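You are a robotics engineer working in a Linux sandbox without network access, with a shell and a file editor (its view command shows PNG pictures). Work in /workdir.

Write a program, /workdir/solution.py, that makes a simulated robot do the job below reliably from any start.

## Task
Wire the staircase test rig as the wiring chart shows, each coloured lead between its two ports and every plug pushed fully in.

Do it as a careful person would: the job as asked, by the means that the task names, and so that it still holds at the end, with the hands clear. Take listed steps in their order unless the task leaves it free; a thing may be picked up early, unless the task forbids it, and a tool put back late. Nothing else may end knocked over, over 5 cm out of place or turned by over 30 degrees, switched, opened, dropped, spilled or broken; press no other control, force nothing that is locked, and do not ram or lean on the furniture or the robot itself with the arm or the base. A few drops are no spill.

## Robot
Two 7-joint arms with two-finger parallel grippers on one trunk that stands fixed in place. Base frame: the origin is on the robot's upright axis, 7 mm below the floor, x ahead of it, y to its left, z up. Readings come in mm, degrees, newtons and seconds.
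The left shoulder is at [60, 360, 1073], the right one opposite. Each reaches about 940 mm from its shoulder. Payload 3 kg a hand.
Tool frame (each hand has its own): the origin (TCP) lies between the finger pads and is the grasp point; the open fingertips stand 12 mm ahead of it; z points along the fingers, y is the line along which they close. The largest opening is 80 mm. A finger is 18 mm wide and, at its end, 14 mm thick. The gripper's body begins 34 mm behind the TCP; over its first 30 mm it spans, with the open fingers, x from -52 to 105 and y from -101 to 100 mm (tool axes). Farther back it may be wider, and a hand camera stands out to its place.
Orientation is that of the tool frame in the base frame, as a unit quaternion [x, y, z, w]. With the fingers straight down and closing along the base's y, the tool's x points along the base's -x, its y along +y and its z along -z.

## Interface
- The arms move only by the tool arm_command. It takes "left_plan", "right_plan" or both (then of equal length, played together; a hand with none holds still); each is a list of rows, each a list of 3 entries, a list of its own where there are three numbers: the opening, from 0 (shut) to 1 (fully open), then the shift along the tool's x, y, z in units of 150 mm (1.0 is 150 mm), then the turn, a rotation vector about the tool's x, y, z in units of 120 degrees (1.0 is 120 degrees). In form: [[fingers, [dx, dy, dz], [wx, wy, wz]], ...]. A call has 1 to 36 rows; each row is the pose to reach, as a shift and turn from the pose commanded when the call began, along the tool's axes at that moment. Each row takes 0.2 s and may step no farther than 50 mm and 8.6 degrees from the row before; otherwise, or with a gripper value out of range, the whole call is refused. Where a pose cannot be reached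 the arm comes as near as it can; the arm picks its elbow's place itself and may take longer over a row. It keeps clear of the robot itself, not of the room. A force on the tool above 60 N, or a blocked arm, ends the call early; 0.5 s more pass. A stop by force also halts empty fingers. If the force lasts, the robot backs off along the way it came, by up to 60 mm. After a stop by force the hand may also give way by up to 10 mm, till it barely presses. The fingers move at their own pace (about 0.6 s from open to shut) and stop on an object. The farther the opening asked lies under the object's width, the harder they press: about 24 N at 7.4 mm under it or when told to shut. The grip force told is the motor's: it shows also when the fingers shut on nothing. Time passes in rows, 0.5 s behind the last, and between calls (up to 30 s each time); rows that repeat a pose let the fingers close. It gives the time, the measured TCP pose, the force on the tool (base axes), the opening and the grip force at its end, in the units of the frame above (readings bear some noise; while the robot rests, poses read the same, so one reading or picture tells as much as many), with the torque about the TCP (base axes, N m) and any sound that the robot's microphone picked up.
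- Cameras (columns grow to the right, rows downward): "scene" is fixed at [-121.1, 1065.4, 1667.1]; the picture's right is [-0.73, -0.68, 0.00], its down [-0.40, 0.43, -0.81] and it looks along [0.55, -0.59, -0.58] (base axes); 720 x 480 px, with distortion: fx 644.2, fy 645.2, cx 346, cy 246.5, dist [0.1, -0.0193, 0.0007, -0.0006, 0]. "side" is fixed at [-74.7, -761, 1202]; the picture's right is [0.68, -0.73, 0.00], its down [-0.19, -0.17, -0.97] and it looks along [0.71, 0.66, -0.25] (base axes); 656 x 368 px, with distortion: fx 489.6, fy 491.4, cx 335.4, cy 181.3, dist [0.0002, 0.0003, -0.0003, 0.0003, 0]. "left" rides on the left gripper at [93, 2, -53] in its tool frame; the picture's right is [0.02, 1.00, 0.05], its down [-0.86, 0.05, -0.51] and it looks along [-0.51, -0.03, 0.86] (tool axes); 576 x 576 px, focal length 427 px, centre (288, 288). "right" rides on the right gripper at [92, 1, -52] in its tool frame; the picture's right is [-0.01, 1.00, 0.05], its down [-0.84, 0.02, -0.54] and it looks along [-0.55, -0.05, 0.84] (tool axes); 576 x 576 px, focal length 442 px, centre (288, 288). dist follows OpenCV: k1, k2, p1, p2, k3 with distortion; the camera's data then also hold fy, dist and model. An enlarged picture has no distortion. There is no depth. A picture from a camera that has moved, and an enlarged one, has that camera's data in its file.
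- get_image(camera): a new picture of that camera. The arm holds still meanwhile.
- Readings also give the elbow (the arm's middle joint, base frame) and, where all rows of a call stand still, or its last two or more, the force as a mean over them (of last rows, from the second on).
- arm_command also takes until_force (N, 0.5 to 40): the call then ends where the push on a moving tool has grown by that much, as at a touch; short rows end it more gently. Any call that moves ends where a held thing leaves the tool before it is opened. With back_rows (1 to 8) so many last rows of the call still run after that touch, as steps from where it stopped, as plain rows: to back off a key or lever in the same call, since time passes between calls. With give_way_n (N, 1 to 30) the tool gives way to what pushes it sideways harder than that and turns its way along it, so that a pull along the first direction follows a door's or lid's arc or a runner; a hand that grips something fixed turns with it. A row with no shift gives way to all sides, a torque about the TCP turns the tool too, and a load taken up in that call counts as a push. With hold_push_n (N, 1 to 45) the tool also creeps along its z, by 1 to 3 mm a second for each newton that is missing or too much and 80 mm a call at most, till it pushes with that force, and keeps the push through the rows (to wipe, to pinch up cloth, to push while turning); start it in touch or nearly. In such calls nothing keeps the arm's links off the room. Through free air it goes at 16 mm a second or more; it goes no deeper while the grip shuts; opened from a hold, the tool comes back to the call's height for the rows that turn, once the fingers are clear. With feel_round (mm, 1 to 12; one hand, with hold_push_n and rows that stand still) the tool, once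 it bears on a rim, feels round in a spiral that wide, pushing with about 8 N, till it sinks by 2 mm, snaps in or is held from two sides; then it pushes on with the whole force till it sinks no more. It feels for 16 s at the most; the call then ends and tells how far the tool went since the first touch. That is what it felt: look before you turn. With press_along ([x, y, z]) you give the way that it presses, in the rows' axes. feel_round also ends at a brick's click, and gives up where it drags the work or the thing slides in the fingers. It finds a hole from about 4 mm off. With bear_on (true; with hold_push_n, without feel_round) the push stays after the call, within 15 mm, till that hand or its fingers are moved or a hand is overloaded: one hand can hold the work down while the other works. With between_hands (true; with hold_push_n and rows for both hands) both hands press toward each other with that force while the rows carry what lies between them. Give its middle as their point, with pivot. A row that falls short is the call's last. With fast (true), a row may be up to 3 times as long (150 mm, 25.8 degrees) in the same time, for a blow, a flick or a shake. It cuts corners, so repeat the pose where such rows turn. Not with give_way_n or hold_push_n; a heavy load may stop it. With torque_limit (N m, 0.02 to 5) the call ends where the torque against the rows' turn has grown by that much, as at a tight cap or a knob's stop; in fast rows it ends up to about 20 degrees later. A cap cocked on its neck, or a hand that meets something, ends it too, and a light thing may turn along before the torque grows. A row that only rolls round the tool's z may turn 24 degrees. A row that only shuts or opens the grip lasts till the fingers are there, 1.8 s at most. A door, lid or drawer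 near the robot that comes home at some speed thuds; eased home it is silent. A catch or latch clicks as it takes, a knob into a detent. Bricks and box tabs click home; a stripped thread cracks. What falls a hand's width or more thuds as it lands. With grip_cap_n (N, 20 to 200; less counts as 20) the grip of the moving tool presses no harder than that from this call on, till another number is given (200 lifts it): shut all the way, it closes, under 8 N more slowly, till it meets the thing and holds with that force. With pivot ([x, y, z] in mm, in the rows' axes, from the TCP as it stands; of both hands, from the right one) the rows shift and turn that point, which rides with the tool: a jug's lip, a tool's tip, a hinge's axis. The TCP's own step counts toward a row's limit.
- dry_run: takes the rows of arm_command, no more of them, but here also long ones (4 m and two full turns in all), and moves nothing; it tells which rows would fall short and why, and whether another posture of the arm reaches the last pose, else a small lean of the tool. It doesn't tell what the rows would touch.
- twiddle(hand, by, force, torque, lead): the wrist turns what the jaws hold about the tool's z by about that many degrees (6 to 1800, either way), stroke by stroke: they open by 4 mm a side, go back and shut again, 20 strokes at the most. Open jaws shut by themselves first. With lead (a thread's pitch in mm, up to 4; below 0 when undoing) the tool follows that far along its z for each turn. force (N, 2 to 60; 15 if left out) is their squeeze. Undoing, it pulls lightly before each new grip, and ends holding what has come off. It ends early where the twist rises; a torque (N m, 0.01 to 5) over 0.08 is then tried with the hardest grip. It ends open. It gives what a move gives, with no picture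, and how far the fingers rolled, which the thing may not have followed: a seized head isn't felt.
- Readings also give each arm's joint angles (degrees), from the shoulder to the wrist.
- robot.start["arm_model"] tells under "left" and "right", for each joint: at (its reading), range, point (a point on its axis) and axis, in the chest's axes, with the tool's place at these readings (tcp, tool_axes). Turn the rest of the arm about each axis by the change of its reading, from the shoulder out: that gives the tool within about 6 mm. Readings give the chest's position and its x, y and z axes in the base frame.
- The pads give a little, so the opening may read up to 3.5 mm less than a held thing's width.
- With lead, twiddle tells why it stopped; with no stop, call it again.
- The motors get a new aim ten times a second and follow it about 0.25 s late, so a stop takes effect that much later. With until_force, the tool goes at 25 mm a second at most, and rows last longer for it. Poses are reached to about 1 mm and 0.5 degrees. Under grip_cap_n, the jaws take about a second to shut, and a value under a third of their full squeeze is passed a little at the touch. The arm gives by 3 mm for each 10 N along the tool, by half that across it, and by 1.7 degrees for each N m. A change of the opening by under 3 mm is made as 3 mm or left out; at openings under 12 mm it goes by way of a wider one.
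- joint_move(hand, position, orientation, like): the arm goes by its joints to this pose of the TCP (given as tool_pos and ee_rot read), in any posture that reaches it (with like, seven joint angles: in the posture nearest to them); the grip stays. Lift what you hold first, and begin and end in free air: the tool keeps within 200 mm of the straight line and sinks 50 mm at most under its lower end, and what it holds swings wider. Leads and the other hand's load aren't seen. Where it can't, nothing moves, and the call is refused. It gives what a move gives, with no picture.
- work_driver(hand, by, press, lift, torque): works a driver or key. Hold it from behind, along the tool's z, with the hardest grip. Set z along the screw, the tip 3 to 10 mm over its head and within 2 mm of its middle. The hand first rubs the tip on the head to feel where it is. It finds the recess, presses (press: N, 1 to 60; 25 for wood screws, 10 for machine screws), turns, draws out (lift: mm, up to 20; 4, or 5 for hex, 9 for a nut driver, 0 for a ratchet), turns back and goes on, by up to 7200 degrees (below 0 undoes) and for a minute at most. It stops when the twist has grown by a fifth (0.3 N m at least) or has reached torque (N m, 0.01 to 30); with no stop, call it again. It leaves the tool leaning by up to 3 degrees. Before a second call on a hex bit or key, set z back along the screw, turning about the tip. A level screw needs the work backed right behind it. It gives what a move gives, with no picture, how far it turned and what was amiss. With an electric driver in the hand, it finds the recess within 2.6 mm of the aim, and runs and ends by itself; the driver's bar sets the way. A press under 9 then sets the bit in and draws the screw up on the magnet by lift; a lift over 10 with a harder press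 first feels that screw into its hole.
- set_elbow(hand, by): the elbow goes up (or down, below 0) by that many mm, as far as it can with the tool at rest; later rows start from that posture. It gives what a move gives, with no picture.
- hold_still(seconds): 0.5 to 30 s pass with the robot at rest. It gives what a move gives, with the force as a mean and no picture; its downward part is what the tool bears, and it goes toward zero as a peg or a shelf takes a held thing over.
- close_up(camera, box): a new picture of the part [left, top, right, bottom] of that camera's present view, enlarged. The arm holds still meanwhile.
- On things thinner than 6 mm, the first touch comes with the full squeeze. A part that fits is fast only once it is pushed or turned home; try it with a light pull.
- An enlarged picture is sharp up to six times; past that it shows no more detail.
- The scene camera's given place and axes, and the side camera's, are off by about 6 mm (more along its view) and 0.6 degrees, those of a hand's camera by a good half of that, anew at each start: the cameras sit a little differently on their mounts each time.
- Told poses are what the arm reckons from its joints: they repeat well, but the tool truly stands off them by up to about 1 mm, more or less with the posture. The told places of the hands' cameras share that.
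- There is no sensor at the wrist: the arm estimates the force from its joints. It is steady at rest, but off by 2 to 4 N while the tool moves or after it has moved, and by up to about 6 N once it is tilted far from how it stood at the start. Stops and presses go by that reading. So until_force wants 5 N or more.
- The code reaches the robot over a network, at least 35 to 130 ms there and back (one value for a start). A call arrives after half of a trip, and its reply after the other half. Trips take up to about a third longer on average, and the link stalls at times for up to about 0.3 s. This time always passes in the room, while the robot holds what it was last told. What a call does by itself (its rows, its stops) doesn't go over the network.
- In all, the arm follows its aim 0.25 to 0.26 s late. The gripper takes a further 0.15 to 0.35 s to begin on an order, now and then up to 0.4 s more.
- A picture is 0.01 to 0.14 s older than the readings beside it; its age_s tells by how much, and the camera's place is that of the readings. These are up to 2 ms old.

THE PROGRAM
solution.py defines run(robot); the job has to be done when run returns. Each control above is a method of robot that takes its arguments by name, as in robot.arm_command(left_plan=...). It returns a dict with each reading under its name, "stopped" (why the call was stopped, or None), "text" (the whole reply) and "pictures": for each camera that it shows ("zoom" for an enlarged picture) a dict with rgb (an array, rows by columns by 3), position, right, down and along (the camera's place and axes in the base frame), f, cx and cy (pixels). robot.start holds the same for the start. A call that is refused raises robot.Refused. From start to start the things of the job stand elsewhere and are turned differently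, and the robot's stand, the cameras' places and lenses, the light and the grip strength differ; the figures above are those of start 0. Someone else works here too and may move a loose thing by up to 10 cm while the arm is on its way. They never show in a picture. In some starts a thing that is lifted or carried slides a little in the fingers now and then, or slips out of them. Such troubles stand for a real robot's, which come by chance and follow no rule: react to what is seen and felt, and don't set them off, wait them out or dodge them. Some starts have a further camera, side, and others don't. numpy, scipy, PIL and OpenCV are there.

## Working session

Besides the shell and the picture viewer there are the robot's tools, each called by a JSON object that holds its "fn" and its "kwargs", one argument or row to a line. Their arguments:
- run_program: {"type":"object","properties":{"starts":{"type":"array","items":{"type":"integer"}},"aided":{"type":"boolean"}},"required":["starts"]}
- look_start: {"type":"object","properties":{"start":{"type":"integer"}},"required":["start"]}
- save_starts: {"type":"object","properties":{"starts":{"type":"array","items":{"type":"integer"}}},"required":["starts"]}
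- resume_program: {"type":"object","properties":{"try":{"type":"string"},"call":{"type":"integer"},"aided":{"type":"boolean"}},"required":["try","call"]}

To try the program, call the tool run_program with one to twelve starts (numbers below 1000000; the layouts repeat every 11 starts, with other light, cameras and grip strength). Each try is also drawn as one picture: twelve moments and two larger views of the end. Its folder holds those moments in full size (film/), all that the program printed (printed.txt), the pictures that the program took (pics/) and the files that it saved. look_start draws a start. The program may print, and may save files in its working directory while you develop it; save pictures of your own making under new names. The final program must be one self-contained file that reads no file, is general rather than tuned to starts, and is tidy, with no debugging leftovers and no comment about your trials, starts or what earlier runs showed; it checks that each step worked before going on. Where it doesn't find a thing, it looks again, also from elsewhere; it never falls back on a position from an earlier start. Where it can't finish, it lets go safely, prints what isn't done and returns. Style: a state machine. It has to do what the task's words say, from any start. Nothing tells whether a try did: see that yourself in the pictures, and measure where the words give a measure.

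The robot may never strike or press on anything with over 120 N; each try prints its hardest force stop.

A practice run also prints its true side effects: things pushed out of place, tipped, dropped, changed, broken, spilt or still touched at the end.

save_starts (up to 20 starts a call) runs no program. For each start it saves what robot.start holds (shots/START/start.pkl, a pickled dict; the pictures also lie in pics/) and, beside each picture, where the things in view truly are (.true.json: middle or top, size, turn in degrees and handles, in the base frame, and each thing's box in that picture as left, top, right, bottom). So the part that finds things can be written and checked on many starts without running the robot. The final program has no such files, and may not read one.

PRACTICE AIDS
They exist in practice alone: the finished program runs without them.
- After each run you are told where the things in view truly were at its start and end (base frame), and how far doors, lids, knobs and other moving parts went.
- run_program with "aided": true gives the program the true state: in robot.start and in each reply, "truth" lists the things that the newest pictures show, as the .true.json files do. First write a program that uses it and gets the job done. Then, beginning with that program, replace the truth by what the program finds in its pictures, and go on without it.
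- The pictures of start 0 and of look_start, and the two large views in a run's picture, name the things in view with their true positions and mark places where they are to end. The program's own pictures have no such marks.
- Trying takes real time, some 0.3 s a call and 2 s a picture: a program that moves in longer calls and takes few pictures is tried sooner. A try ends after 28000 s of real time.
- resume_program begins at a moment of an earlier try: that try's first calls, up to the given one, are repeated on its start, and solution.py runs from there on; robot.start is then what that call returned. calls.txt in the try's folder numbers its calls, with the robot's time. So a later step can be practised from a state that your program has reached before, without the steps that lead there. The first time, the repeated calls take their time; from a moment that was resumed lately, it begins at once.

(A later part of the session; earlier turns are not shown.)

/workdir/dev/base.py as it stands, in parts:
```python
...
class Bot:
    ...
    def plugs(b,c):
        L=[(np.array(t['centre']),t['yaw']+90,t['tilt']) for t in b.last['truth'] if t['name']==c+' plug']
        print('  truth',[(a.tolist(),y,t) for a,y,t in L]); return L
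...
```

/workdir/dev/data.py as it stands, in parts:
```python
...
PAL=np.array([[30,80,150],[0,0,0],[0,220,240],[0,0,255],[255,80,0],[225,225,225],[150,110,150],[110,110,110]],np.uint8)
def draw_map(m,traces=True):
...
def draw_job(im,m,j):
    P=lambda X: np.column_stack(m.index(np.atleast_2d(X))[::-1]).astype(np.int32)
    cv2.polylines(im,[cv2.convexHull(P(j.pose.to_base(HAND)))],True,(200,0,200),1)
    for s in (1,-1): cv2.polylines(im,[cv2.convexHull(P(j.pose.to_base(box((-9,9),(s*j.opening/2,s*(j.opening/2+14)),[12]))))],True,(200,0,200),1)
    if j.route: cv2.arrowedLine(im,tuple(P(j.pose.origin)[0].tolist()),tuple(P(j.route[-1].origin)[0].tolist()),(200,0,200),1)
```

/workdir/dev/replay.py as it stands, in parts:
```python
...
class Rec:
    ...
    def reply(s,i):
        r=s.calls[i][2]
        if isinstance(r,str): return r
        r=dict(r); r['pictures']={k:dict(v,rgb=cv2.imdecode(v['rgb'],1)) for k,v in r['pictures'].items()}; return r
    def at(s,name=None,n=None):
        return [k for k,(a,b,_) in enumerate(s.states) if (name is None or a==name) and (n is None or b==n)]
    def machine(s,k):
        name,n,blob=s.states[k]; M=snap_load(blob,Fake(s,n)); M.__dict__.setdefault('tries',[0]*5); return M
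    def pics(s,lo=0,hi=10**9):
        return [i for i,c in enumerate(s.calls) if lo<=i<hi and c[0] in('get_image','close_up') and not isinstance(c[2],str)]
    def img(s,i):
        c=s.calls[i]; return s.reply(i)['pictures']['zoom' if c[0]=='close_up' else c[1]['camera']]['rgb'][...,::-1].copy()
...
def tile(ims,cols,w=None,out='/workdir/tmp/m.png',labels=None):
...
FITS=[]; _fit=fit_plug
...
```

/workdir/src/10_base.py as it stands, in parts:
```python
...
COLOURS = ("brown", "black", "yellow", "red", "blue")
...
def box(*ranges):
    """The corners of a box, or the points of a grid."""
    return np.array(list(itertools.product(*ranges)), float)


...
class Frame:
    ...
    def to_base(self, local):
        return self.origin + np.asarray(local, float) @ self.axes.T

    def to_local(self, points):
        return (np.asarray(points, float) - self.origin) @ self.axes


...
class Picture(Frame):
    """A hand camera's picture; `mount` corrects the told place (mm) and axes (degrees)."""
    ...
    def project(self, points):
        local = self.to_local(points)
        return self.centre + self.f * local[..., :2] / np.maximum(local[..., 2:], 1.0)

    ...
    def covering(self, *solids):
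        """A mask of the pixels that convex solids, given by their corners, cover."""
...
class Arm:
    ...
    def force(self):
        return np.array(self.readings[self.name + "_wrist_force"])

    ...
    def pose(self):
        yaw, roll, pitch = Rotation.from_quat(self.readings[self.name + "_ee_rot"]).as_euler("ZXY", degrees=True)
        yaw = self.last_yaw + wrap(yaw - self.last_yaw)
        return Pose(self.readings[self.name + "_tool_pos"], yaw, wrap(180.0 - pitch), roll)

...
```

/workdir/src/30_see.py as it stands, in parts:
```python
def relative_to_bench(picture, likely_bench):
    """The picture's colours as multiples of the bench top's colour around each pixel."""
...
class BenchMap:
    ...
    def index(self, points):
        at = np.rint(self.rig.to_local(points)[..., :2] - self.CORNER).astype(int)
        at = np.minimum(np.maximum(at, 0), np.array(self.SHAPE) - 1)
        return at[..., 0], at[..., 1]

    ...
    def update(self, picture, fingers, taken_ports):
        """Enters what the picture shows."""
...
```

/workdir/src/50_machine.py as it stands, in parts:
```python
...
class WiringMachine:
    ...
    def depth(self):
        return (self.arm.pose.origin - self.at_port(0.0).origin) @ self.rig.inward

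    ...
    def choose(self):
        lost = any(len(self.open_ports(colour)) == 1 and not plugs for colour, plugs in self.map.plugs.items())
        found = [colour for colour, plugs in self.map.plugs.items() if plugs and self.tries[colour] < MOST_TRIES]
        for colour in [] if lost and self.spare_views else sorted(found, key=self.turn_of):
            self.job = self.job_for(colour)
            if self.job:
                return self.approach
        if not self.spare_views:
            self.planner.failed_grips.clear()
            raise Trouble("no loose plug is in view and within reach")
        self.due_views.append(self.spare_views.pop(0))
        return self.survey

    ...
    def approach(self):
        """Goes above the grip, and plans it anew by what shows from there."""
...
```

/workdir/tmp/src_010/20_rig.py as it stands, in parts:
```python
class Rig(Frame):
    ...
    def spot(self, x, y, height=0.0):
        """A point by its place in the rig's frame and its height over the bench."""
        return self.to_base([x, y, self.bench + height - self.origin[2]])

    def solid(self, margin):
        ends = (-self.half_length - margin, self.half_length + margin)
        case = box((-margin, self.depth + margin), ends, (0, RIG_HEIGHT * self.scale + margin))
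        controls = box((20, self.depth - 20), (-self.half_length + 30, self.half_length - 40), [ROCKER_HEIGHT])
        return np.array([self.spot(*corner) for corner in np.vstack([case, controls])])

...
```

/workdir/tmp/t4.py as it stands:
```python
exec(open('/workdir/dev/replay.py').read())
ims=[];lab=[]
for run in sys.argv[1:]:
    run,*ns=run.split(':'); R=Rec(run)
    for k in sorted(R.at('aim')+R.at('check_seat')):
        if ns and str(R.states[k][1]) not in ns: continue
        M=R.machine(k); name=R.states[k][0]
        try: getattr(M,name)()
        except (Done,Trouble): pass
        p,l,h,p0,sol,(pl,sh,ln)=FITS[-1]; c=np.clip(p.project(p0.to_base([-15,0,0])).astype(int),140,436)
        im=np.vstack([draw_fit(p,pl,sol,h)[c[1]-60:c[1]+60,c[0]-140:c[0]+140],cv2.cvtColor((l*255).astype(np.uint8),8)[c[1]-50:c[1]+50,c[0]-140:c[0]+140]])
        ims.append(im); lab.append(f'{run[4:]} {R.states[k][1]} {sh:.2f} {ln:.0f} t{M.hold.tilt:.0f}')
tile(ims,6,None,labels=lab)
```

```bash
cd /workdir; python3 dev/log.py 011_start11 011_start12 011_start13 011_start15 011_start16 011_start19 | sed 's/ aim@[0-9]*//; s/plug /p/; s/cord /c/' | tr '\n' ';' | sed 's/==/\n==/g'
```

```text
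== 011_start11 ;45G black pL [73 461] [-25] o26 t17 g0 0.2;75G black pL [1 408] [49] o26 t18 g5 -0.0;104G brown cL [-161 365] [79 0] o18 -> [-225 390] 79;120G brown pL [-78 301] [-5] o26 t18 g2 0.2;148G brown pL [-63 332] [61] o26 t17 g3 -0.6;176G yellow cL [33 275] [96 -25] o18 -> [-195 510] 69;191G yellow pL [-58 391] [-15] o26 t17 g1 0.2;219G yellow pL [-60 386] [77] o26 TROUBLE grip: the grip is out of reach | None;227G yellow pL [-60 387] [77 13] o26 t12 g6 0.4;256G blue pR [35 -398] [-5] o26 t18 g9 0.2;285G blue pR [-27 -402] [-15] o26 t17 g4 0.6;313G red cR [-155 -308] [101 0] o18 -> [-225 -390] 122;329G red pR [-80 -301] [31] o26 t18 g8 0.2;357G red pR [-58 -352] [-27] o26 t19 g7 0.8 inspect@380 g5 0.4 g6 0.4 g7 0.8 g8 0.4 g9 0.2 g0 0.6 g1 -0.0 g2 -0.0 g3 -0.4 g4 0.0 finish@386 All leads are in. real 896;
== 011_start12 ;45G black pL [5 462] [-7] o26 t20 g0 -0.4;74G black pL [-14 455] [51] o26 t18 g5 -1.2;101G yellow cL [-19 346] [-25 0] o26 -> [-225 510] -64;117G yellow pL [-74 453] [-35] o19 t18 g1 0.2;146G yellow pL [-106 449] [63 0] o17 -> [-133 302] 69;162G yellow pR [-141 300] [75] o26 t19 g6 0.2;193G brown pL [-108 412] [-57] o26 t18 g2 0.8;222G brown pL [-104 353] [67] o26 t18 g3 -0.8;250G red cR [15 -280] [-80 -25] o18 -> [-225 -510] -61;266G red pR [-79 -392] [9] o26 t18 g8 0.2;294G red pR [-78 -415] [-87] o26 t19 g7 -0.0;323G blue cR [6 -358] [-88 0] o18 -> [-105 -390] -82;339G blue pR [62 -338] [7] o26 t18 g9 0.4;368G blue pR [56 -387] [-23] o26 t18 g4 0.6 inspect@393 g5 0.4 g6 0.8 g7 0.4 g8 0.6 g9 0.2 g0 0.2 g1 0.8 g2 -0.0 g3 0.0 g4 -0.0 finish@399 All leads are in. real 959;
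== 011_start13 ;45G black pL [14 467] [-27] o26 t20 g0 -0.0;77G black pL [12 465] [45 0] o26 -> [-136 283] 73;93G black pR [-137 282] [69] o26 t18 g5 0.4;124G yellow cL [-26 406] [-116 0] o18 -> [-135 450] -117;140G yellow pL [6 362] [-25] o26 t17 g1 -0.0;168G yellow pL [17 387] [31 0] o26 -> [-134 262] 68;184G yellow pR [-134 261] [63] o26 t18 g6 0.4;214G brown cL [-153 381] [51 0] o18 -> [-225 540] 34;230 brown pL [-142 384] [-59] o26;232 brown pL [-101 421] [-61] o26;234G brown pL [-143 384] [-59] o26 t17 g2 0.6;262G brown pL [-92 401] [65] o26 t18 g3 -1.6;291G red cR [45 -369] [-71 0] o13 -> [-135 -480] -64 TROUBLE grip: the grip is out of reach | None;300G red cR [48 -373] [105 0] o13 -> [-105 -510] 116;316G red pR [52 -443] [12] o31 aim@329 t24 g8 -0.0;349G red pR [30 -372] [-1 13] o31 t15 g7 -0.4;378G blue cR [-27 -257] [-2 25] o18 -> [-225 -300] 49;393G blue cR [-178 -297] [-8 0] o26 -> [-225 -300] 3;408G blue pR [-93 -331] [-31] o26 set_down@420;429G blue pR [-76 -226] [19] o26 t16 g9 0.4;458G blue pR [-72 -378] [-41] o26 t18 g4 0.6 inspect@482 g5 0.6 g6 0.2 g7 0.4 g8 0.4 g9 0.2 g0 0.4 g1 0.2 g2 -0.0 g3 0.2 g4 -0.0 finish@488 All leads are in. real 1104;
== 011_start15 ;45G black pL [-3 474] [-1] o26 t17 g0 -0.4;73G black pL [-32 453] [49 0] o26 -> [-132 342] 65;89G black pR [-134 338] [65] o26 t19 g5 0.2;119G yellow pL [87 364] [-7] o26 t18 g1 -0.2;153G yellow pL [34 360] [27 0] o26 -> [-109 320] 57;169G yellow pR [-110 317] [55] o26 t18 g6 -0.4;200G brown cL [-70 252] [-65 0] o18 -> [-225 510] -113;216G brown pL [-119 371] [-51] o26 t18 g2 0.6;244G brown pL [-78 387] [61] o26 t16 g3 -2.2;283G red cR [59 -371] [96 0] o26 -> [-105 -510] 105;299G red pR [37 -459] [23] o26 t18 g8 0.2;329 red pR [-1 -335] [-21] o17;331G red cR [-61 -314] [-1 0] o26 -> [-62 -362] -40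;347G red pR [-3 -364] [9] o38 t16 aim@386 set_down@388;397G red pR [-134 -58] [71] o26 set_down@409;418G red pR [-138 -57] [67] o26 set_down@430;439G red pR [-138 -58] [63] o26 set_down@451;460 red pR [-133 -61] [73] o26;464G red pR [-138 -57] [61] o26 set_down@476;485G blue cR [-100 -371] [-10 0] o18 -> [-225 -480] 9;501 blue cR [-170 -457] [11 -40] o21 -> [-225 -480] 9;503 red pR [-134 -62] [71] o26;507 red pR [-150 -135] [133] o21;509G red pR [-130 -60] [81] o26 set_down@521;530G blue cR [-177 -459] [5 0] o26 -> [-225 -420] -21;546 red pR [-134 -67] [73] o26;550 red pR [-134 -66] [71] o26;554 red pR [-134 -67] [73] o26;558 red pR [-133 -66] [73] o26;562 red pR [-134 -67] [73] o26;566 red pR [-133 -66] [73] o26;570 red pR [-134 -67] [73] o26;574G red pR [-139 -62] [61] o26 set_down@586;595G red pR [-137 -61] [55] o26 set_down@607;616G red pR [-144 -78] [61] o26 aim@628 t28 g7 -0.8;650 blue cR [-174 -421] [-4 -25] o26 -> [-195 -377] 19 TROUBLE choose: no loose pis in view and within reach | None TROUBLE choose: no loose plug is in view and within reach | None TROUBLE choose: no loose plug is in view and within reach | None TROUBLE choose: no loose plug is in view and within reach | None;732 blue cR [-176 -426] [1 0] o26 -> [-165 -540] 77;742 blue cR [-175 -426] [-1 0] o26 -> [-165 -540] 75;752 blue cR [-168 -425] [8 -40] o26 -> [-165 -540] 87 DEV STOP real 1613;
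== 011_start16 ;45G black cL [-81 396] [-76 0] o18 -> [-195 420] -92;61G black pL [-28 413] [5] o17 t19 g0 0.6;89G black pL [-32 439] [41 0] o26 -> [-110 381] 55;105G black pR [-113 380] [55] o26 t18 g5 0.2;135G brown cL [-69 315] [80 0] o18 -> [-225 510] 49;152G brown pL [-103 381] [-45] o26 t17 g2 0.2;182G brown pR [-82 376] [57] o26 t18 g3 -0.2;213G yellow cL [-21 381] [-97 0] o18 -> [-105 390] -100;230G yellow pL [62 355] [-7] o26 t18 g1 0.4;260G yellow pL [8 370] [27 0] o26 -> [-66 358] 43;276G yellow pR [-69 357] [43] o26 t18 g6 -0.4;308G blue pR [7 -416] [19] o26 t14 g9 -0.0;336G blue pR [-1 -417] [-47] o26 t16 g4 0.6;372G red cR [61 -261] [-81 -40] o26 -> [-165 -510] -61;387G red pR [-44 -375] [-3] o26 t18 g8 -0.0;417G red pR [-43 -386] [-91] o26 t19 g7 -0.0 inspect@442 g5 0.4 g6 0.6 g7 0.2 g8 0.4 g9 0.4 g0 0.0 g1 0.2 g2 0.4 g3 0.4 g4 0.2 finish@448 All leads are in. real 1030;
== 011_start19 ;45G yellow pL [73 382] [7] o26 t18 g1 0.4;75G yellow pL [52 395] [39 0] o26 -> [-109 300] 60;91G yellow pR [-112 297] [59] o26 t18 g6 0.2;122G brown cL [-4 268] [-87 25] o18 -> [-225 510] -119;138G black cL [7 345] [91 0] o18 -> [-45 450] 64;154G black pL [100 351] [-27] o26 t18 g0 0.4;184G black pL [102 373] [19] o26 t18 g5 1.0;215G blue pR [101 -421] [-19] o26 t20 g9 0.2;246G blue pR [61 -418] [-37] o26 t19 g4 0.2;277G red cR [24 -390] [-51 0] o18 -> [-135 -510] -52;293G red pR [-19 -385] [33] o26 t17 g8 0.4;323G red pR [7 -412] [-51] o26 t19 g7 0.4;368 brown cL [-180 504] [-9 0] o26 -> [-225 510] 3;370G brown cL [-110 437] [-49 0] o18 -> [-70 485] -30;390 brown pL [-92 386] [-37] o26;392G brown pL [-44 472] [-29] o26 t19 g2 1.0;424 brown pL [-64 352] [47] o26;432 brown pL [-64 352] [47] o26;440 brown pL [-64 352] [47] o26;448 brown pL [-64 351] [47] o26;454 brown pL [-63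 351] [47] o26;462 brown pL [-63 352] [47] o26;470 brown pL [-64 351] [47] o26;478 brown pL [-63 352] [47] o26;486 brown pL [-63 352] [47] o26;494 brown pL [-63 352] [47] o26;502 brown pL [-64 351] [47] o26;510 brown pL [-63 352] [47] o26;518 brown pL [-63 352] [47] o26;526 brown pL [-64 352] [47] o26;534 brown pL [-64 352] [47] o26;540 brown pL [-63 351] [47] o26;548 brown pL [-64 351] [47] o26;554 brown pL [-63 351] [45] o26;562 brown pL [-63 351] [47] o26;570 brown pL [-63 351] [47] o26;578 brown pL [-63 352] [47] o26 TROUBLE choose: no loose plug is in view and within reach | None;613 brown pL [-63 351] [47] o26;621 brown pL [-63 351] [47] o26;629 brown pL [-63 352] [49] o26 TROUBLE choose: no loose plug is in view and within reach | None TROUBLE choose: no loose plug is in view and within reach | None TROUBLE choose: no loose plug is in view and within reach | None TROUBLE choose: no loose plug is in view and within reach | None TROUBLE choose: no loose plug is in view and within reach | None DEV STOP real 1245;
```

```bash
cd /workdir && cat > tmp/t6.py <<'E'
exec(open('/workdir/dev/replay.py').read())
ims=[];lab=[]
_lc=label_colours
def label_colours(ratio):
    global RATIO; RATIO=ratio
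    l=_lc(ratio); ims.append(PAL[l]); return l
for a in sys.argv[1:]:
    run,n=a.split(':'); R=Rec(run); k=max(k for k in R.at('approach') if R.states[k][1]<=int(n)); M=R.machine(k); j=M.job
    ims.append(R.img(R.pics(R.states[k][1])[0]))
    print(a,M.approach().__name__,[(M.rig.to_local(p.origin)[:2].round(),round(p.bearing)) for p in M.map.plugs[j.colour]],[(round(f[5][1],2),round(f[5][2])) for f in FITS]); FITS.clear()
    im=draw_map(M.map); draw_job(im,M.map,j); c=int(np.clip(M.map.index(j.pose.origin)[1],190,1640-190)); ims.append(im[:380,c-190:c+190]); lab+=[a,'','']
tile(ims,6,320,labels=lab)
E
python3 tmp/t6.py 011_start19:424 011_start19:368 011_start15:329 011_start15:397 011_start15:485 011_start15:546 011_start15:530 011_start15:732; cp tmp/m.png tmp/m1.png; python3 tmp/t4.py 011_start15:355:356:357:386:406:407:427:428:448:449:625:626:628 011_start13:326:327:329:417:418; grep -n aim runs/011_start15/printed.txt | tr '\n' ' '
```

```text
011_start19:424 survey [] []
011_start19:368 survey [(array([-74., 374.]), -37)] []
011_start15:329 survey [(array([  19., -341.]), -23)] [(np.float32(0.75), 96), (np.float32(0.81), 85), (np.float32(0.76), 82)]
011_start15:397 grip [(array([-129.,  -38.]), 71)] [(np.float32(0.41), 85), (np.float32(0.58), 98)]
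011_start15:485 grip [(array([  85., -359.]), 3), (array([  82., -332.]), 17)] [(np.float32(0.72), 81), (np.float32(0.74), 81), (np.float32(0.58), 76), (np.float32(0.68), 73)]
011_start15:546 survey [] [(np.float32(0.53), 99)]
011_start15:530 grip [(array([ -68., -384.]), 31), (array([ -55., -412.]), 21)] [(np.float32(0.49), 65), (np.float32(0.5), 65), (np.float32(0.5), 65), (np.float32(0.79), 82), (np.float32(0.81), 84), (np.float32(0.76), 82), (np.float32(0.81), 84)]
011_start15:732 survey [(array([ -95., -412.]), 5), (array([ -96., -436.]), -7)] [(np.float32(0.75), 85), (np.float32(0.78), 86)]
9:[54 86s] aim  24:[100 186s] aim  34:[130 249s] aim  49:[180 354s] aim  64:[225 454s] aim  74:[254 514s] aim  89:[309 630s] aim  107:[356 725s] aim  109:[386 763s] aim  116:[406 806s] aim  123:[427 853s] aim  130:[448 899s] aim  142:[473 955s] aim  165:[518 1055s] aim  212:[583 1188s] aim  219:[604 1234s] aim  226:[625 1280s] aim  227:[628 1285s] aim  
```

View /workdir/tmp/m1.png

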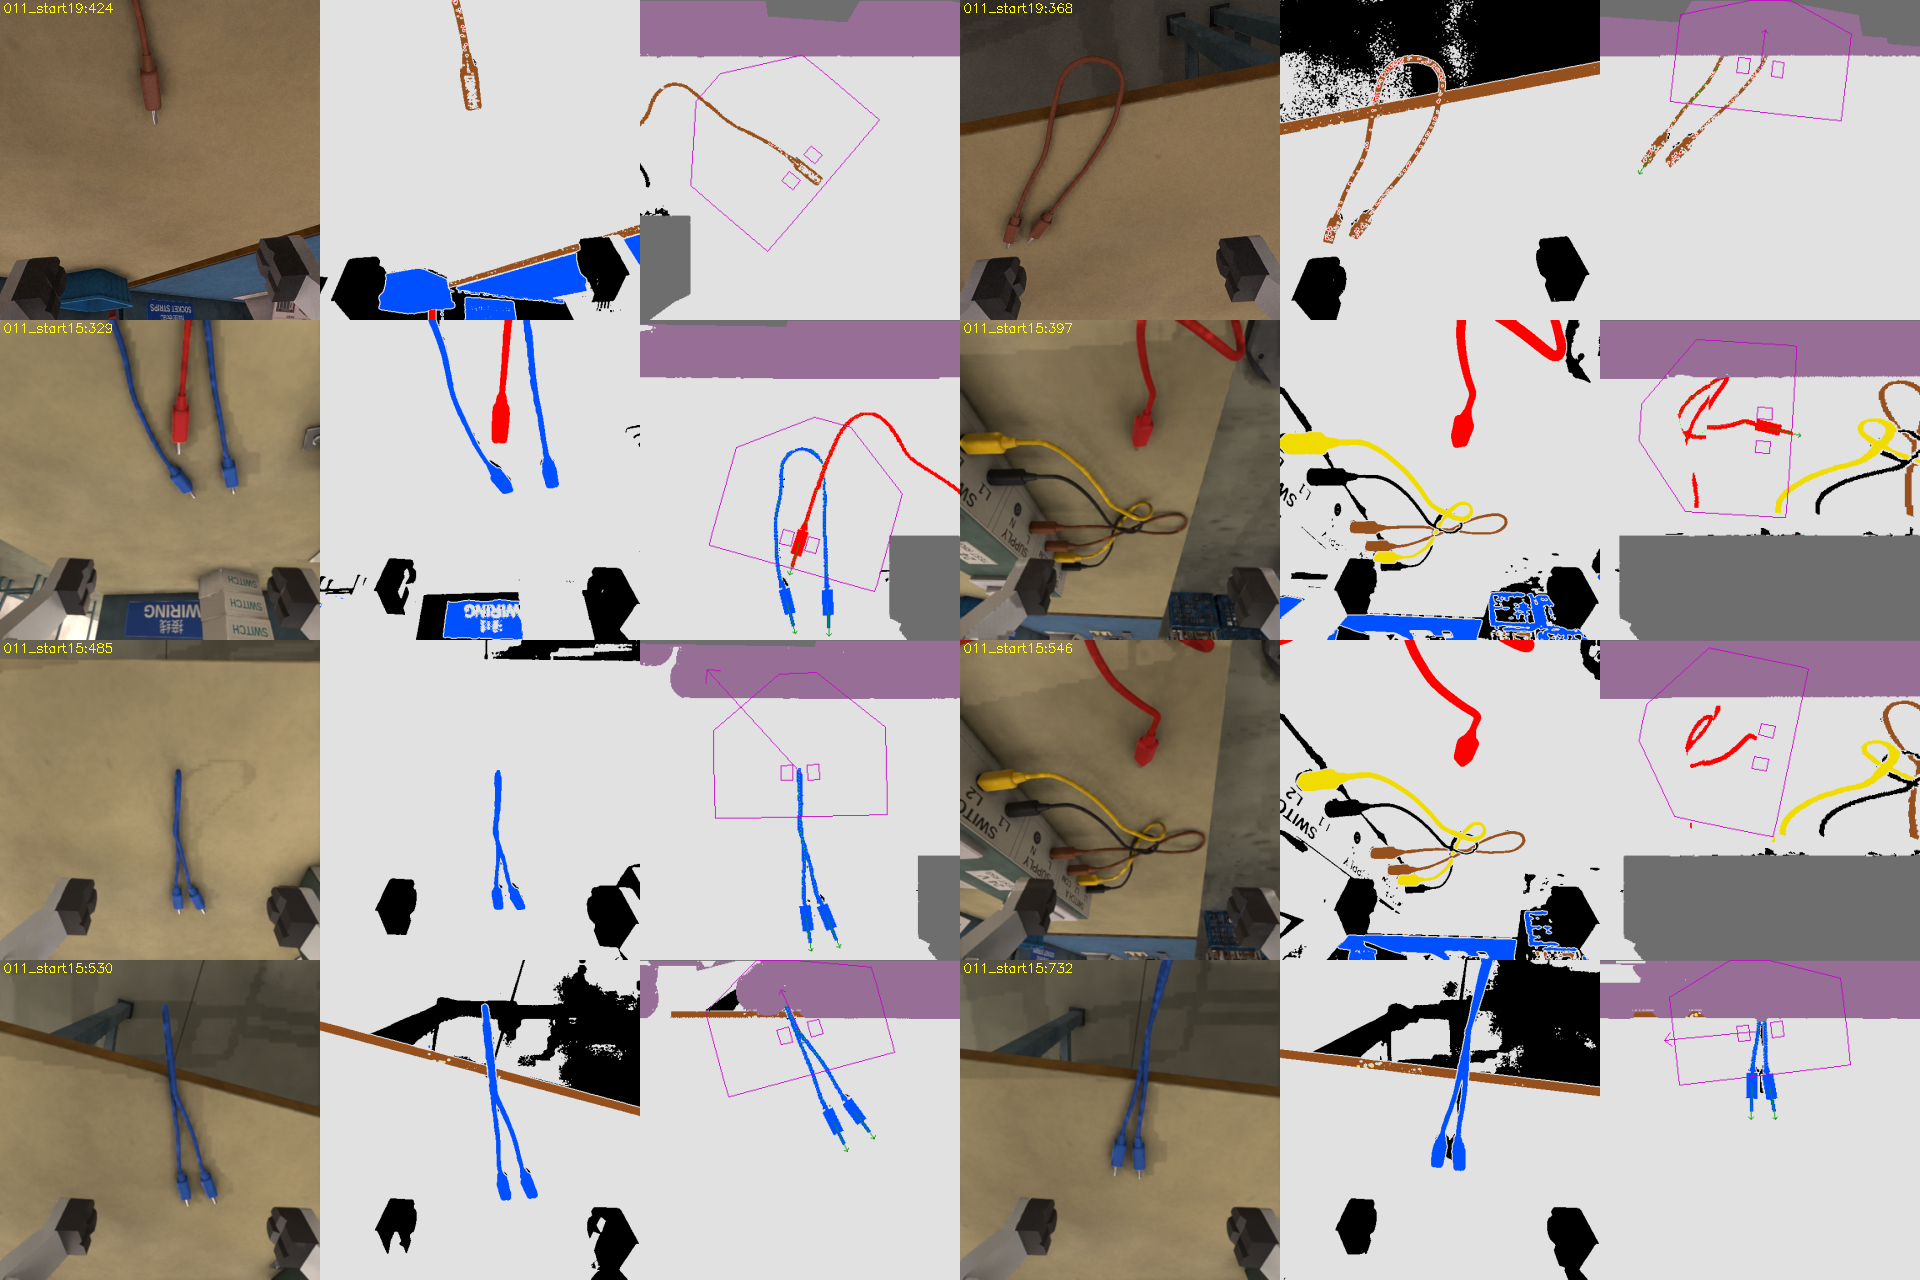

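View /workdir/tmp/m.png

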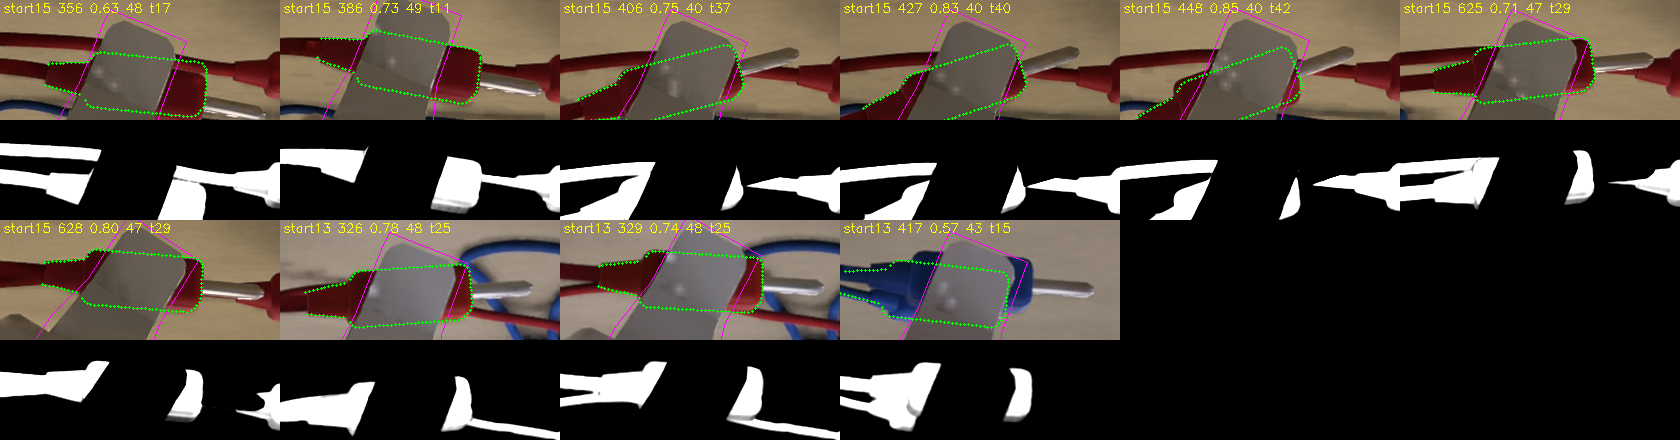

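```bash
cd /workdir && cat > tmp/col2.py <<'E'
exec(open('/workdir/dev/replay.py').read())
import matplotlib; matplotlib.use('Agg'); import matplotlib.pyplot as plt
E
python3 -c "import matplotlib" 2>&1 | tail -1; cat > tmp/col2.py <<'E'
exec(open('/workdir/dev/replay.py').read())
D=[]
for run in sys.argv[1:]:
    R=Rec(run); row={}
    for k in R.at('choose')[:1]+R.at('grip'):
        M=R.machine(k); n=R.states[k][1]
        for i in (R.pics(30,n) if R.states[k][0]=='choose' else R.pics(0,n)[-1:]):
            h=R.calls[i][1]['camera']; p=Picture(R.reply(i)['pictures'][h],M.arms[h].mount); rig=M.rig
            if p.axes[2,2]>-0.7: continue
            ratio=relative_to_bench(p,~p.covering(rig.solid(4))&p.covering(np.array([rig.spot(x,y) for x,y in box((-180,200),(-560,560))])))
            for c,pl in M.map.plugs.items():
                for q in pl:
                    px=p.project(q.to_base(box(range(-24,-5,2),(-2,0,2),[3]))).round().astype(int)
                    if px.min()<5 or px[:,0].max()>570 or px[:,1].max()>400: continue
                    row.setdefault(c,[]).append(np.median(ratio[px[:,1],px[:,0]],axis=0))
    out=[]
    for c in sorted(row):
        a=np.array(row[c]); r,g,b=a.T; D+=[(run,c,*x) for x in a]; hue=np.clip((g-b)/np.maximum(r-b,.05),-.1,1.5); red=(r-g)/r-.5*hue
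        out.append(f"{COLOURS[c][:3]} {np.median(a,0)}"+(f" red{np.percentile(red,[0,100])} g<{g.max():.2f}" if c in(0,3) else ''))
    print(run[4:],' '.join(out))
pickle.dump(D,open('tmp/col.pkl','wb'))
E
python3 tmp/col2.py 009_start{0,1,2,4} 010_start{14,17} 011_start{11,12,13,15,16,19}
```

```text
ModuleNotFoundError: No module named 'matplotlib'
start0 bro [0.83 0.62 0.5 ] red[0.07 0.08] g<0.64 bla [0.34 0.38 0.44] yel [1.33 1.26 0.34] red [1.23 0.42 0.27] red[0.58 0.59] g<0.43 blu [0.36 0.61 1.57]
start1 bro [0.96 0.67 0.54] red[0.13 0.14] g<0.69 bla [0.44 0.49 0.56] yel [1.57 1.47 0.39] red [1.46 0.4  0.39] red[0.72 0.73] g<0.41 blu [0.36 0.75 1.79]
start2 bro [0.94 0.61 0.54] red[0.25 0.27] g<0.65 bla [0.38 0.39 0.5 ] yel [1.49 1.25 0.41] red [1.35 0.37 0.54] red[0.78 0.78] g<0.37 blu [0.37 0.64 1.4 ]
start4 bro [0.86 0.61 0.46] red[0.1 0.1] g<0.62 bla [0.4  0.42 0.5 ] yel [1.58 1.46 0.42] red [1.39 0.38 0.42] red[0.74 0.75] g<0.39 blu [0.38 0.7  1.52]
start14 bro [0.91 0.59 0.54] red[0.28 0.3 ] g<0.61 bla [0.4  0.4  0.54] yel [1.53 1.28 0.33] red [1.36 0.35 0.43] red[0.73 0.8 ] g<0.45 blu [0.35 0.64 1.62]
start17 bro [0.95 0.62 0.49] red[0.19 0.22] g<0.71 bla [0.46 0.47 0.58] yel [1.66 1.45 0.42] red [1.43 0.46 0.62] red[0.7  0.78] g<0.51 blu [0.38 0.74 1.55]
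start11 bro [1.06 0.71 0.61] red[0.21 0.24] g<0.75 bla [0.42 0.42 0.59] yel [1.71 1.5  0.23] red [1.51 0.44 0.53] red[0.74 0.78] g<0.48 blu [0.43 0.75 1.93]
start12 bro [1.01 0.74 0.62] red[0.09 0.1 ] g<0.81 bla [0.46 0.48 0.59] yel [1.66 1.55 0.58] red [1.46 0.5  0.54] red[0.68 0.69] g<0.50 blu [0.47 0.81 1.78]
start13 bro [0.92 0.66 0.55] red[0.14 0.14] g<0.73 bla [0.4  0.43 0.53] yel [1.4  1.3  0.37] red [1.4  0.37 0.36] red[0.73 0.73] g<0.38 blu [0.38 0.68 1.67]
start15 bro [0.84 0.55 0.48] red[0.23 0.26] g<0.57 bla [0.38 0.39 0.52] yel [1.54 1.34 0.31] red [1.35 0.36 0.46] red[0.77 0.78] g<0.39 blu [0.38 0.71 1.76]
start16 bro [0.86 0.61 0.48] red[-0.02  0.13] g<0.63 bla [0.38 0.42 0.48] yel [1.53 1.41 0.4 ] red [1.29 0.39 0.45] red[0.73 0.73] g<0.40 blu [0.37 0.7  1.49]
start19 bro [0.87 0.59 0.6 ] red[0.29 0.35] g<0.63 bla [0.35 0.38 0.51] yel [1.63 1.45 0.67] red [1.29 0.44 0.6 ] red[0.71 0.71] g<0.45 blu [0.41 0.7  1.64]
```

```bash
cd /workdir && cat > tmp/t5.py <<'E'
exec(open('/workdir/dev/replay.py').read())
for run in sys.argv[1:]:
    run,*m=run.split(':'); R=Rec(run)
    for k in R.at('push')[:int(m[0]) if m else 99]:
        M=R.machine(k); n=R.states[k][1]; h=M.arm.name; out=[]
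        for i in range(n-1,R.states[k+1][1]-2):
            r=R.calls[i][2]; M.arm.readings.update(r); out.append(f"{M.depth():.1f}/{-M.arm.force@M.rig.inward:.0f}({np.linalg.norm(M.arm.force):.0f}){'S' if r['stopped'] else ''}")
        print(run[4:],n,M.port,f"{M.rig.scale*15:.1f}",R.calls[n][2][h+'_gripper_force'],M.arm.port_offset,' '.join(out))
E
python3 tmp/t5.py 011_start13 011_start11:3 011_start12:3 011_start15:3 011_start16:3 011_start19:3; grep -h push runs/011_*/printed.txt | awk '{print $7,$8,$9}' | tr -d '[]' | awk '{printf "%s,%s ",$1,$2}'; python3 - <<'E'
exec(open('/workdir/dev/replay.py').read())
for run,n in (('011_start11',219),('011_start13',291)):
    R=Rec(run); print(R.calls[n][2]['text'][:420])
import collections
for run in ('011_start13','011_start15'):
    R=Rec(run); c=collections.Counter(l[:60] for x in R.calls if not isinstance(x[2],str) and x[0]=='arm_command' for l in x[2]['text'].split('\n') if not l.startswith(('left','right','clock','chest','stopped'))); print(c.most_common(8))
E
```

```text
start13 63 0 15.2 54.6 [2. 0.] 4.6/0(1)S 9.7/23(24) 13.7/34(35) 15.1/47(49) 15.1/51(53) 14.9/11(11) 14.9/3(4)
start13 110 5 15.2 54.4 [0. 0.] 4.4/0(4)S 10.7/20(21) 14.5/32(33) 14.6/49(50) 14.6/52(54) 14.6/13(14) 14.6/5(7)
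start13 155 1 15.2 55.2 [2. 0.] 4.1/-2(3)S 11.1/22(25) 15.2/34(37) 15.2/50(53) 15.2/9(11) 15.2/0(3)
start13 201 6 15.2 55.1 [0. 0.] 6.5/5(7) 13.3/23(24) 14.4/41(42) 14.4/49(51) 14.4/13(14) 14.4/5(7)
start13 249 2 15.2 55.0 [2. 0.] 5.6/-1(3)S 12.1/21(22) 15.7/34(36) 16.2/51(54) 16.2/10(10) 16.1/1(2)
start13 278 3 15.2 55.4 [2. 0.] 5.1/-1(2)S 11.5/20(22) 15.7/33(35) 15.7/51(54) 15.7/10(10) 15.7/3(3)
start13 334 8 15.2 55.0 [0. 0.] 6.7/6(8) 11.9/23(24) 14.3/41(42) 14.3/49(50) 14.3/49(50) 14.4/53(54) 14.4/15(17) 14.4/3(7)
start13 365 7 15.2 55.0 [0. 0.] 5.9/7(9) 12.4/23(23) 14.8/39(40) 14.8/51(52) 14.8/11(13) 14.7/2(5)
start13 444 9 15.2 55.4 [0. 0.] 3.5/-3(4)S 9.3/24(26) 13.9/29(31) 14.5/47(50) 14.5/50(52) 14.4/15(17) 14.4/5(8)
start13 474 4 15.2 55.5 [0. 0.] 7.0/7(8) 12.6/22(23) 14.3/41(42) 14.3/49(51) 14.3/14(15) 14.3/4(6)
start11 61 0 15.2 53.0 [0. 0.] 8.4/4(5) 14.8/19(20) 15.0/45(46) 15.0/49(51) 15.1/53(55) 14.8/16(17) 14.7/4(5)
start11 91 5 15.2 52.7 [0. 0.] 8.4/3(4) 14.7/20(21) 14.8/43(46) 14.7/49(52) 14.8/16(16) 14.7/4(4)
start11 135 2 15.2 53.4 [0. 0.] 8.8/3(4) 14.6/22(23) 14.7/45(47) 14.8/52(54) 14.7/14(15) 14.6/4(4)
start12 60 0 15.1 53.4 [0. 0.] 4.4/1(1)S 9.7/23(23) 14.6/34(34) 14.7/48(49) 14.7/52(53) 14.5/13(13) 14.4/5(6)
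start12 90 5 15.1 52.7 [0. 0.] 8.2/5(6) 14.9/23(24) 14.9/51(55) 14.9/4(5)
start12 132 1 15.1 53.2 [0. 0.] 4.3/2(2)S 9.9/23(24) 14.9/30(33) 15.0/48(51) 15.0/52(55) 15.0/10(11) 15.0/2(4)
start15 60 0 15.1 61.2 [0. 0.] 4.3/-1(3)S 10.8/23(23) 15.1/32(35) 15.3/49(53) 15.3/8(10) 15.2/4(6)
start15 106 5 15.1 61.7 [0. 0.] 7.0/6(7) 12.4/22(22) 14.9/37(38) 15.0/51(52) 14.9/12(13) 14.9/5(7)
start15 139 1 15.1 61.4 [2. 0.] 4.4/1(3)S 10.5/21(22) 15.3/33(34) 15.5/46(48) 15.8/52(54) 15.4/11(12) 15.4/5(5)
start16 76 0 15.3 40.4 [0. 0.] 6.5/8(9) 14.1/19(19) 15.0/43(45) 15.9/50(52) 15.8/10(10) 15.7/3(4)
start16 122 5 15.3 41.7 [0. 0.] 7.6/6(7) 15.4/18(19) 15.7/46(47) 16.7/50(51) 16.6/8(9) 16.5/2(2)
start16 167 2 15.3 41.0 [0. 0.] 6.5/7(7) 12.7/24(25) 15.1/41(42) 15.6/48(51) 16.4/49(51) 16.7/49(51) 16.8/12(12) 16.7/3(4)
start19 61 1 14.6 48.9 [0. 0.] 6.9/6(7) 14.5/18(19) 14.9/44(46) 15.2/48(51) 15.9/50(53) 15.8/14(15) 15.8/2(3)
start19 108 6 14.6 49.5 [0. 0.] 6.4/5(5) 14.3/18(20) 14.6/44(46) 16.7/45(46) 18.9/45(47) 18.7/12(12) 18.7/4(5)
start19 169 0 14.6 48.9 [0. 0.] 7.1/7(7) 14.1/20(21) 14.7/44(46) 16.4/46(48) 17.9/46(48) 21.0/43(44) 20.8/11(11) 20.8/5(6)
-0.3,-0.2 0.1,0.5 -0.2,0.3 0.1,0.1 -0.2,0.5 -0.2,0.6 0.9,-0.3 0.7,-0.1 0.7,0.5 0.5,-0.2 0.1,-0.9 -0.,-0.2 -0.2,0. -0.2,-0.9 0.,0. -0.7,0. -0.8,-0.4 -0.3,-0.7 -0.4,-0.2 -0.3,-0.2 2.1,-1.3 1.,-0. 2.2,0.3 1.2,-0.1 2.3,-1.1 2.,0.2 1.1,0.7 1.3,-0.7 0.9,-0.2 0.8,-0.1 1.,-0.5 0.4,-1.1 1.1,0. 0.1,-0.4 1.2,-0.1 0.8,1.5 0.2,-0.4 0.3,-0.7 -0.4,-0.1 -0.8,-0.6 -0.4,0.2 -1.2,-0.3 -0.7,0.1 -1.,-0.5 -1.3,-0.3 -1.9,-0.2 -2.,-0.6 -2.,-0.6 -0.1,-0.4 -0.3,-0.8 0.6,-0.5 0.6,0.1 -0.4,-0.3 0.1,0.2 -0.7,-1.1 -0.,-0.8 0.3,-0.6 clock: 437.7
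left_tool_pos: [581.2, 447.1, 876.1]
left_ee_rot: [-0.603, 0.782, 0.097, 0.126]
left_wrist_force: [-0.8, -0.2, -1.3]
left_wrist_torque: [0.14, 0.04, 0.06]
left_opening: 79.7
left_gripper_force: 0.0
left_joint angles: [124.4, -21.2, -131.8, 132.1, -56.4, 39.7, 111.6]
left_elbow: [203.8, 461.9, 1348.0]
right_tool_pos: [451.0, -470.1, 1049.5]
right_ee_rot: [0.001, 1.0, 0.001, 0.0]
right_wrist_force: [-1.1, 
clock: 591.5
left_tool_pos: [449.2, 468.6, 1050.5]
left_ee_rot: [0.001, 1.0, -0.002, 0.001]
left_wrist_force: [-1.2, 0.9, -2.5]
left_wrist_torque: [-0.16, -0.21, -0.14]
left_opening: 79.9
left_gripper_force: 0.0
left_joint angles: [18.5, -28.1, -32.5, 145.9, -16.8, 59.4, -2.2]
left_elbow: [-9.0, 430.0, 1384.9]
right_tool_pos: [450.1, -469.6, 1049.7]
right_ee_rot: [0.0, 1.0, -0.001, 0.0]
right_wrist_force: [0.2, 2.9, 
[('heard: snap', 10)]
[('heard: snap', 8)]
```

```bash
cd /workdir && python3 - <<'E'
exec(open('/workdir/dev/replay.py').read())
import re
for run in ('010_start13','010_start14','010_start19','011_start13','011_start12','011_start19','011_start15'):
    R=Rec(run); out=[]
    for i,x in enumerate(R.calls):
        if isinstance(x[2],str): continue
        m=re.search(r'heard: (.*)',x[2]['text'])
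        if m:
            k=max(k for k,s in enumerate(R.states) if s[1]<=i); M=R.machine(k); M.arm.readings.update(x[2]); last=x[2]
            out.append(f"{m.group(1)[:12]}:{R.states[k][0][:2]}+{i-R.states[k][1]} {M.depth():.1f}/{-M.arm.force@M.rig.inward:.0f}")
    print(run,len(R.at('push')),' '.join(out))
print({k:v for k,v in last.items() if not k.startswith(('left','right','chest','text'))})
print({k:v for k,v in R.calls[50][2].items() if not k.startswith(('left','right','chest','text'))})
for run,n in (('011_start11',219),('011_start13',291)):
    R=Rec(run); print(R.calls[n][2]['text'].split('chest axes')[1][50:500], R.calls[n][2]['right_joint angles'])
E
```

```text
010_start13 3 
010_start14 11 snap:pu+0 14.1/35 snap:pu+0 14.2/5 snap:pu+0 13.9/36 snap:pu+0 14.4/37 snap:pu+0 14.2/37 snap:pu+0 14.5/35 snap:pu+0 14.4/8 snap:pu+0 14.4/37 snap:pu+0 14.2/9
010_start19 8 snap:pu+0 14.6/32 snap:pu+0 14.6/36 snap:pu+0 14.2/39 snap:pu+0 14.0/32 snap:pu+0 14.4/28 snap:pu+0 14.5/36 snap:pu+0 14.5/40 thud:re+0 -122.2/3 snap:pu+0 14.3/34
011_start13 10 snap:pu+2 15.1/47 snap:pu+1 14.5/32 snap:pu+1 15.2/34 snap:pu+0 13.3/23 snap:pu+1 15.7/34 snap:pu+1 15.7/33 snap:pu+1 14.3/41 snap:pu+1 14.8/39 snap:pu+1 13.9/29 snap:pu+1 14.3/41
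011_start12 10 snap:pu+1 14.6/34 snap:pu+0 14.9/23 snap:pu+1 14.9/30 snap:pu+1 15.2/33 snap:pu+0 14.8/21 snap:pu+0 14.6/22 snap:pu+1 15.1/32 snap:pu+0 13.8/23 snap:pu+1 15.3/35 snap:pu+1 15.3/37
011_start19 9 snap:pu+0 14.5/18 snap:pu+0 14.3/18 snap:pu+0 14.1/20 snap:pu+0 14.4/21 snap:pu+0 14.2/19 snap:pu+1 14.2/33 snap:pu+1 14.2/35 snap:pu+1 14.0/32 snap:pu+1 14.5/30
011_start15 8 snap:pu+1 15.1/32 snap:pu+1 14.9/37 snap:pu+1 15.3/33 snap:pu+0 12.9/22 snap:pu+1 15.1/42 snap:pu+1 14.0/36 snap:pu+1 14.7/29 snap:pu+0 14.8/20
{'stopped': None, 'clock': 1294.9, 'heard': 'snap', 'truth': [{'name': 'brown test lead', 'centre': [608.0, -46.0, 752.0], 'corners': [[682.0, -83.0, 765.0], [687.0, -31.0, 765.0], [544.0, -21.0, 741.0], [542.0, -50.0, 739.0]], 'top_z': 765.0}, {'name': 'brown plug', 'centre': [708.0, -85.0, 765.0], 'size': [12.0, 12.0, 56.0], 'yaw': -95.0, 'tilt': 90, 'foot_top_z': [759.0, 772.0]}, {'name': 'brown plug', 'centre': [713.0, -34.0, 765.0], 'size': [12.0, 12.0, 56.0], 'yaw': -95.0, 'tilt': 90, 'foot_top_z': [759.0, 772.0]}, {'name': 'black test lead', 'centre': [638.0, -61.0, 757.0], 'corners': [[652.0, -165.0, 763.0], [674.0, -172.0, 765.0], [693.0, 45.0, 765.0], [671.0, 41.0, 763.0]], 'top_z': 765.0}, {'name': 'black plug', 'centre': [700.0, -175.0, 765.0], 'size': [12.0, 12.0, 56.0], 'yaw': -96.0, 'tilt': 90, 'foot_top_z': [759.0, 772.0]}, {'name': 'black plug', 'centre': [720.0, 42.0, 765.0], 'size': [12.0, 12.0, 56.0], 'yaw': -94.0, 'tilt': 90, 'foot_top_z': [759.0, 772.0]}, {'name': 'yellow test lead', 'centre': [627.0, -95.0, 757.0], 'corners': [[649.0, -203.0, 762.0], [671.0, -210.0, 765.0], [690.0, 6.0, 765.0], [651.0, -7.0, 759.0]], 'top_z': 768.0}, {'name': 'yellow plug', 'centre': [697.0, -213.0, 765.0], 'size': [12.0, 12.0, 56.0], 'yaw': -96.0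, 'tilt': 90, 'foot_top_z': [759.0, 772.0]}, {'name': 'yellow plug', 'centre': [716.0, 4.0, 765.0], 'size': [12.0, 12.0, 56.0], 'yaw': -95.0, 'tilt': 90, 'foot_top_z': [759.0, 772.0]}, {'name': 'red test lead', 'centre': [598.0, -269.0, 766.0], 'corners': [[577.0, -278.0, 749.0], [663.0, -300.0, 765.0], [667.0, -248.0, 765.0], [550.0, -237.0, 762.0]], 'top_z': 783.0}, {'name': 'red plug', 'centre': [693.0, -251.0, 765.0], 'size': [12.0, 12.0, 56.0], 'yaw': -36.0, 'tilt': 90, 'foot_top_z': [759.0, 772.0]}, {'name': 'red plug', 'centre': [689.0, -302.0, 765.0], 'size': [12.0, 12.0, 56.0], 'yaw': -95.0, 'tilt': 90, 'foot_top_z': [759.0, 772.0]}, {'name': 'blue test lead', 'centre': [460.0, -552.0, 731.0], 'corners': [[540.0, -571.0, 743.0], [542.0, -555.0, 743.0], [382.0, -538.0, 718.0], [382.0, -538.0, 718.0]], 'top_z': 743.0}, {'name': 'blue plug', 'centre': [569.0, -552.0, 743.0], 'size': [12.0, 12.0, 56.0], 'yaw': 4.0, 'tilt': 90, 'foot_top_z': [737.0, 749.0]}, {'name': 'blue plug', 'centre': [566.0, -574.0, 743.0], 'size': [12.0, 12.0, 56.0], 'yaw': 158.0, 'tilt': 90, 'foot_top_z': [737.0, 749.0]}, {'name': 'right test rig rocker', 'centre': [756.0, -218.0, 815.0], 'handles': [[773.0, -220.0, 821.0]], 'moves': 'turns', 'axis': [0.09, 1.0, 0.0], 'pivot': [757.0, -218.0, 814.0], 'now': -6.0, 'shut_open': [-6.0, 6.0]}], 'pictures': {}}
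{'stopped': "stopped in row 6 (left hand): the force on the tool changed by as much as was asked; the commanded pose now lies on the row's line, as far along as the tool got", 'clock': 69.6, 'stopped in row 6 (left hand)': "the force on the tool changed by as much as was asked; the commanded pose now lies on the row's line, as far along as the tool got", 'truth': [{'name': 'brown test lead', 'centre': [744.0, 121.0, 739.0], 'corners': [[678.0, 99.0, 739.0], [829.0, 107.0, 743.0], [825.0, 151.0, 743.0], [673.0, 132.0, 739.0]], 'top_z': 743.0}, {'name': 'brown plug', 'centre': [851.0, 153.0, 743.0], 'size': [12.0, 12.0, 56.0], 'yaw': -85.0, 'tilt': 90, 'foot_top_z': [737.0, 749.0]}, {'name': 'brown plug', 'centre': [855.0, 109.0, 743.0], 'size': [12.0, 12.0, 56.0], 'yaw': -85.0, 'tilt': 90, 'foot_top_z': [737.0, 749.0]}, {'name': 'black test lead', 'centre': [656.0, 345.0, 739.0], 'corners': [[588.0, 329.0, 739.0], [739.0, 322.0, 743.0], [739.0, 366.0, 743.0], [586.0, 363.0, 739.0]], 'top_z': 743.0}, {'name': 'black plug', 'centre': [766.0, 366.0, 743.0], 'size': [12.0, 12.0, 56.0], 'yaw': -90.0, 'tilt': 90, 'foot_top_z': [737.0, 749.0]}, {'name': 'black plug', 'centre': [765.0, 322.0, 743.0], 'size': [12.0, 12.0, 56.0], 'yaw': -90.0, 'tilt': 90, 'foot_top_z': [737.0, 749.0]}, {'name': 'yellow test lead', 'centre': [738.0, 241.0, 739.0], 'corners': [[817.0, 208.0, 743.0], [823.0, 251.0, 743.0], [674.0, 264.0, 739.0], [671.0, 237.0, 739.0]], 'top_z': 743.0}, {'name': 'yellow plug', 'centre': [849.0, 248.0, 743.0], 'size': [12.0, 12.0, 56.0], 'yaw': -98.0, 'tilt': 90, 'foot_top_z': [737.0, 749.0]}, {'name': 'yellow plug', 'centre': [843.0, 204.0, 743.0], 'size': [12.0, 12.0, 56.0], 'yaw': -98.0, 'tilt': 90, 'foot_top_z': [737.0, 749.0]}, {'name': 'red test lead', 'centre': [800.0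, -494.0, 742.0], 'corners': [[751.0, -534.0, 742.0], [883.0, -497.0, 743.0], [876.0, -453.0, 743.0], [736.0, -494.0, 748.0]], 'top_z': 748.0}, {'name': 'red plug', 'centre': [902.0, -449.0, 743.0], 'size': [12.0, 12.0, 56.0], 'yaw': -82.0, 'tilt': 90, 'foot_top_z': [737.0, 749.0]}, {'name': 'red plug', 'centre': [909.0, -493.0, 743.0], 'size': [12.0, 12.0, 56.0], 'yaw': -82.0, 'tilt': 90, 'foot_top_z': [737.0, 749.0]}, {'name': 'blue test lead', 'centre': [652.0, -474.0, 739.0], 'corners': [[582.0, -485.0, 739.0], [733.0, -501.0, 743.0], [736.0, -458.0, 743.0], [584.0, -453.0, 739.0]], 'top_z': 743.0}, {'name': 'blue plug', 'centre': [762.0, -459.0, 743.0], 'size': [12.0, 12.0, 56.0], 'yaw': -94.0, 'tilt': 90, 'foot_top_z': [737.0, 749.0]}, {'name': 'blue plug', 'centre': [759.0, -503.0, 743.0], 'size': [12.0, 12.0, 56.0], 'yaw': -94.0, 'tilt': 90, 'foot_top_z': [737.0, 749.0]}, {'name': 'left test rig rocker', 'centre': [776.0, -1.0, 815.0], 'handles': [[793.0, -2.0, 821.0]], 'moves': 'turns', 'axis': [0.09, 1.0, 0.0], 'pivot': [776.0, -1.0, 814.0], 'now': -6.0, 'shut_open': [-6.0, 6.0]}], 'pictures': {}}
0]] [-10.5, -23.4, -5.1, 146.2, -2.3, 57.2, -13.8]
 [0.0002, -0.0001, 1.0]] [25.5, -30.2, -38.9, 145.5, -21.3, 60.6, 1.6]
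```

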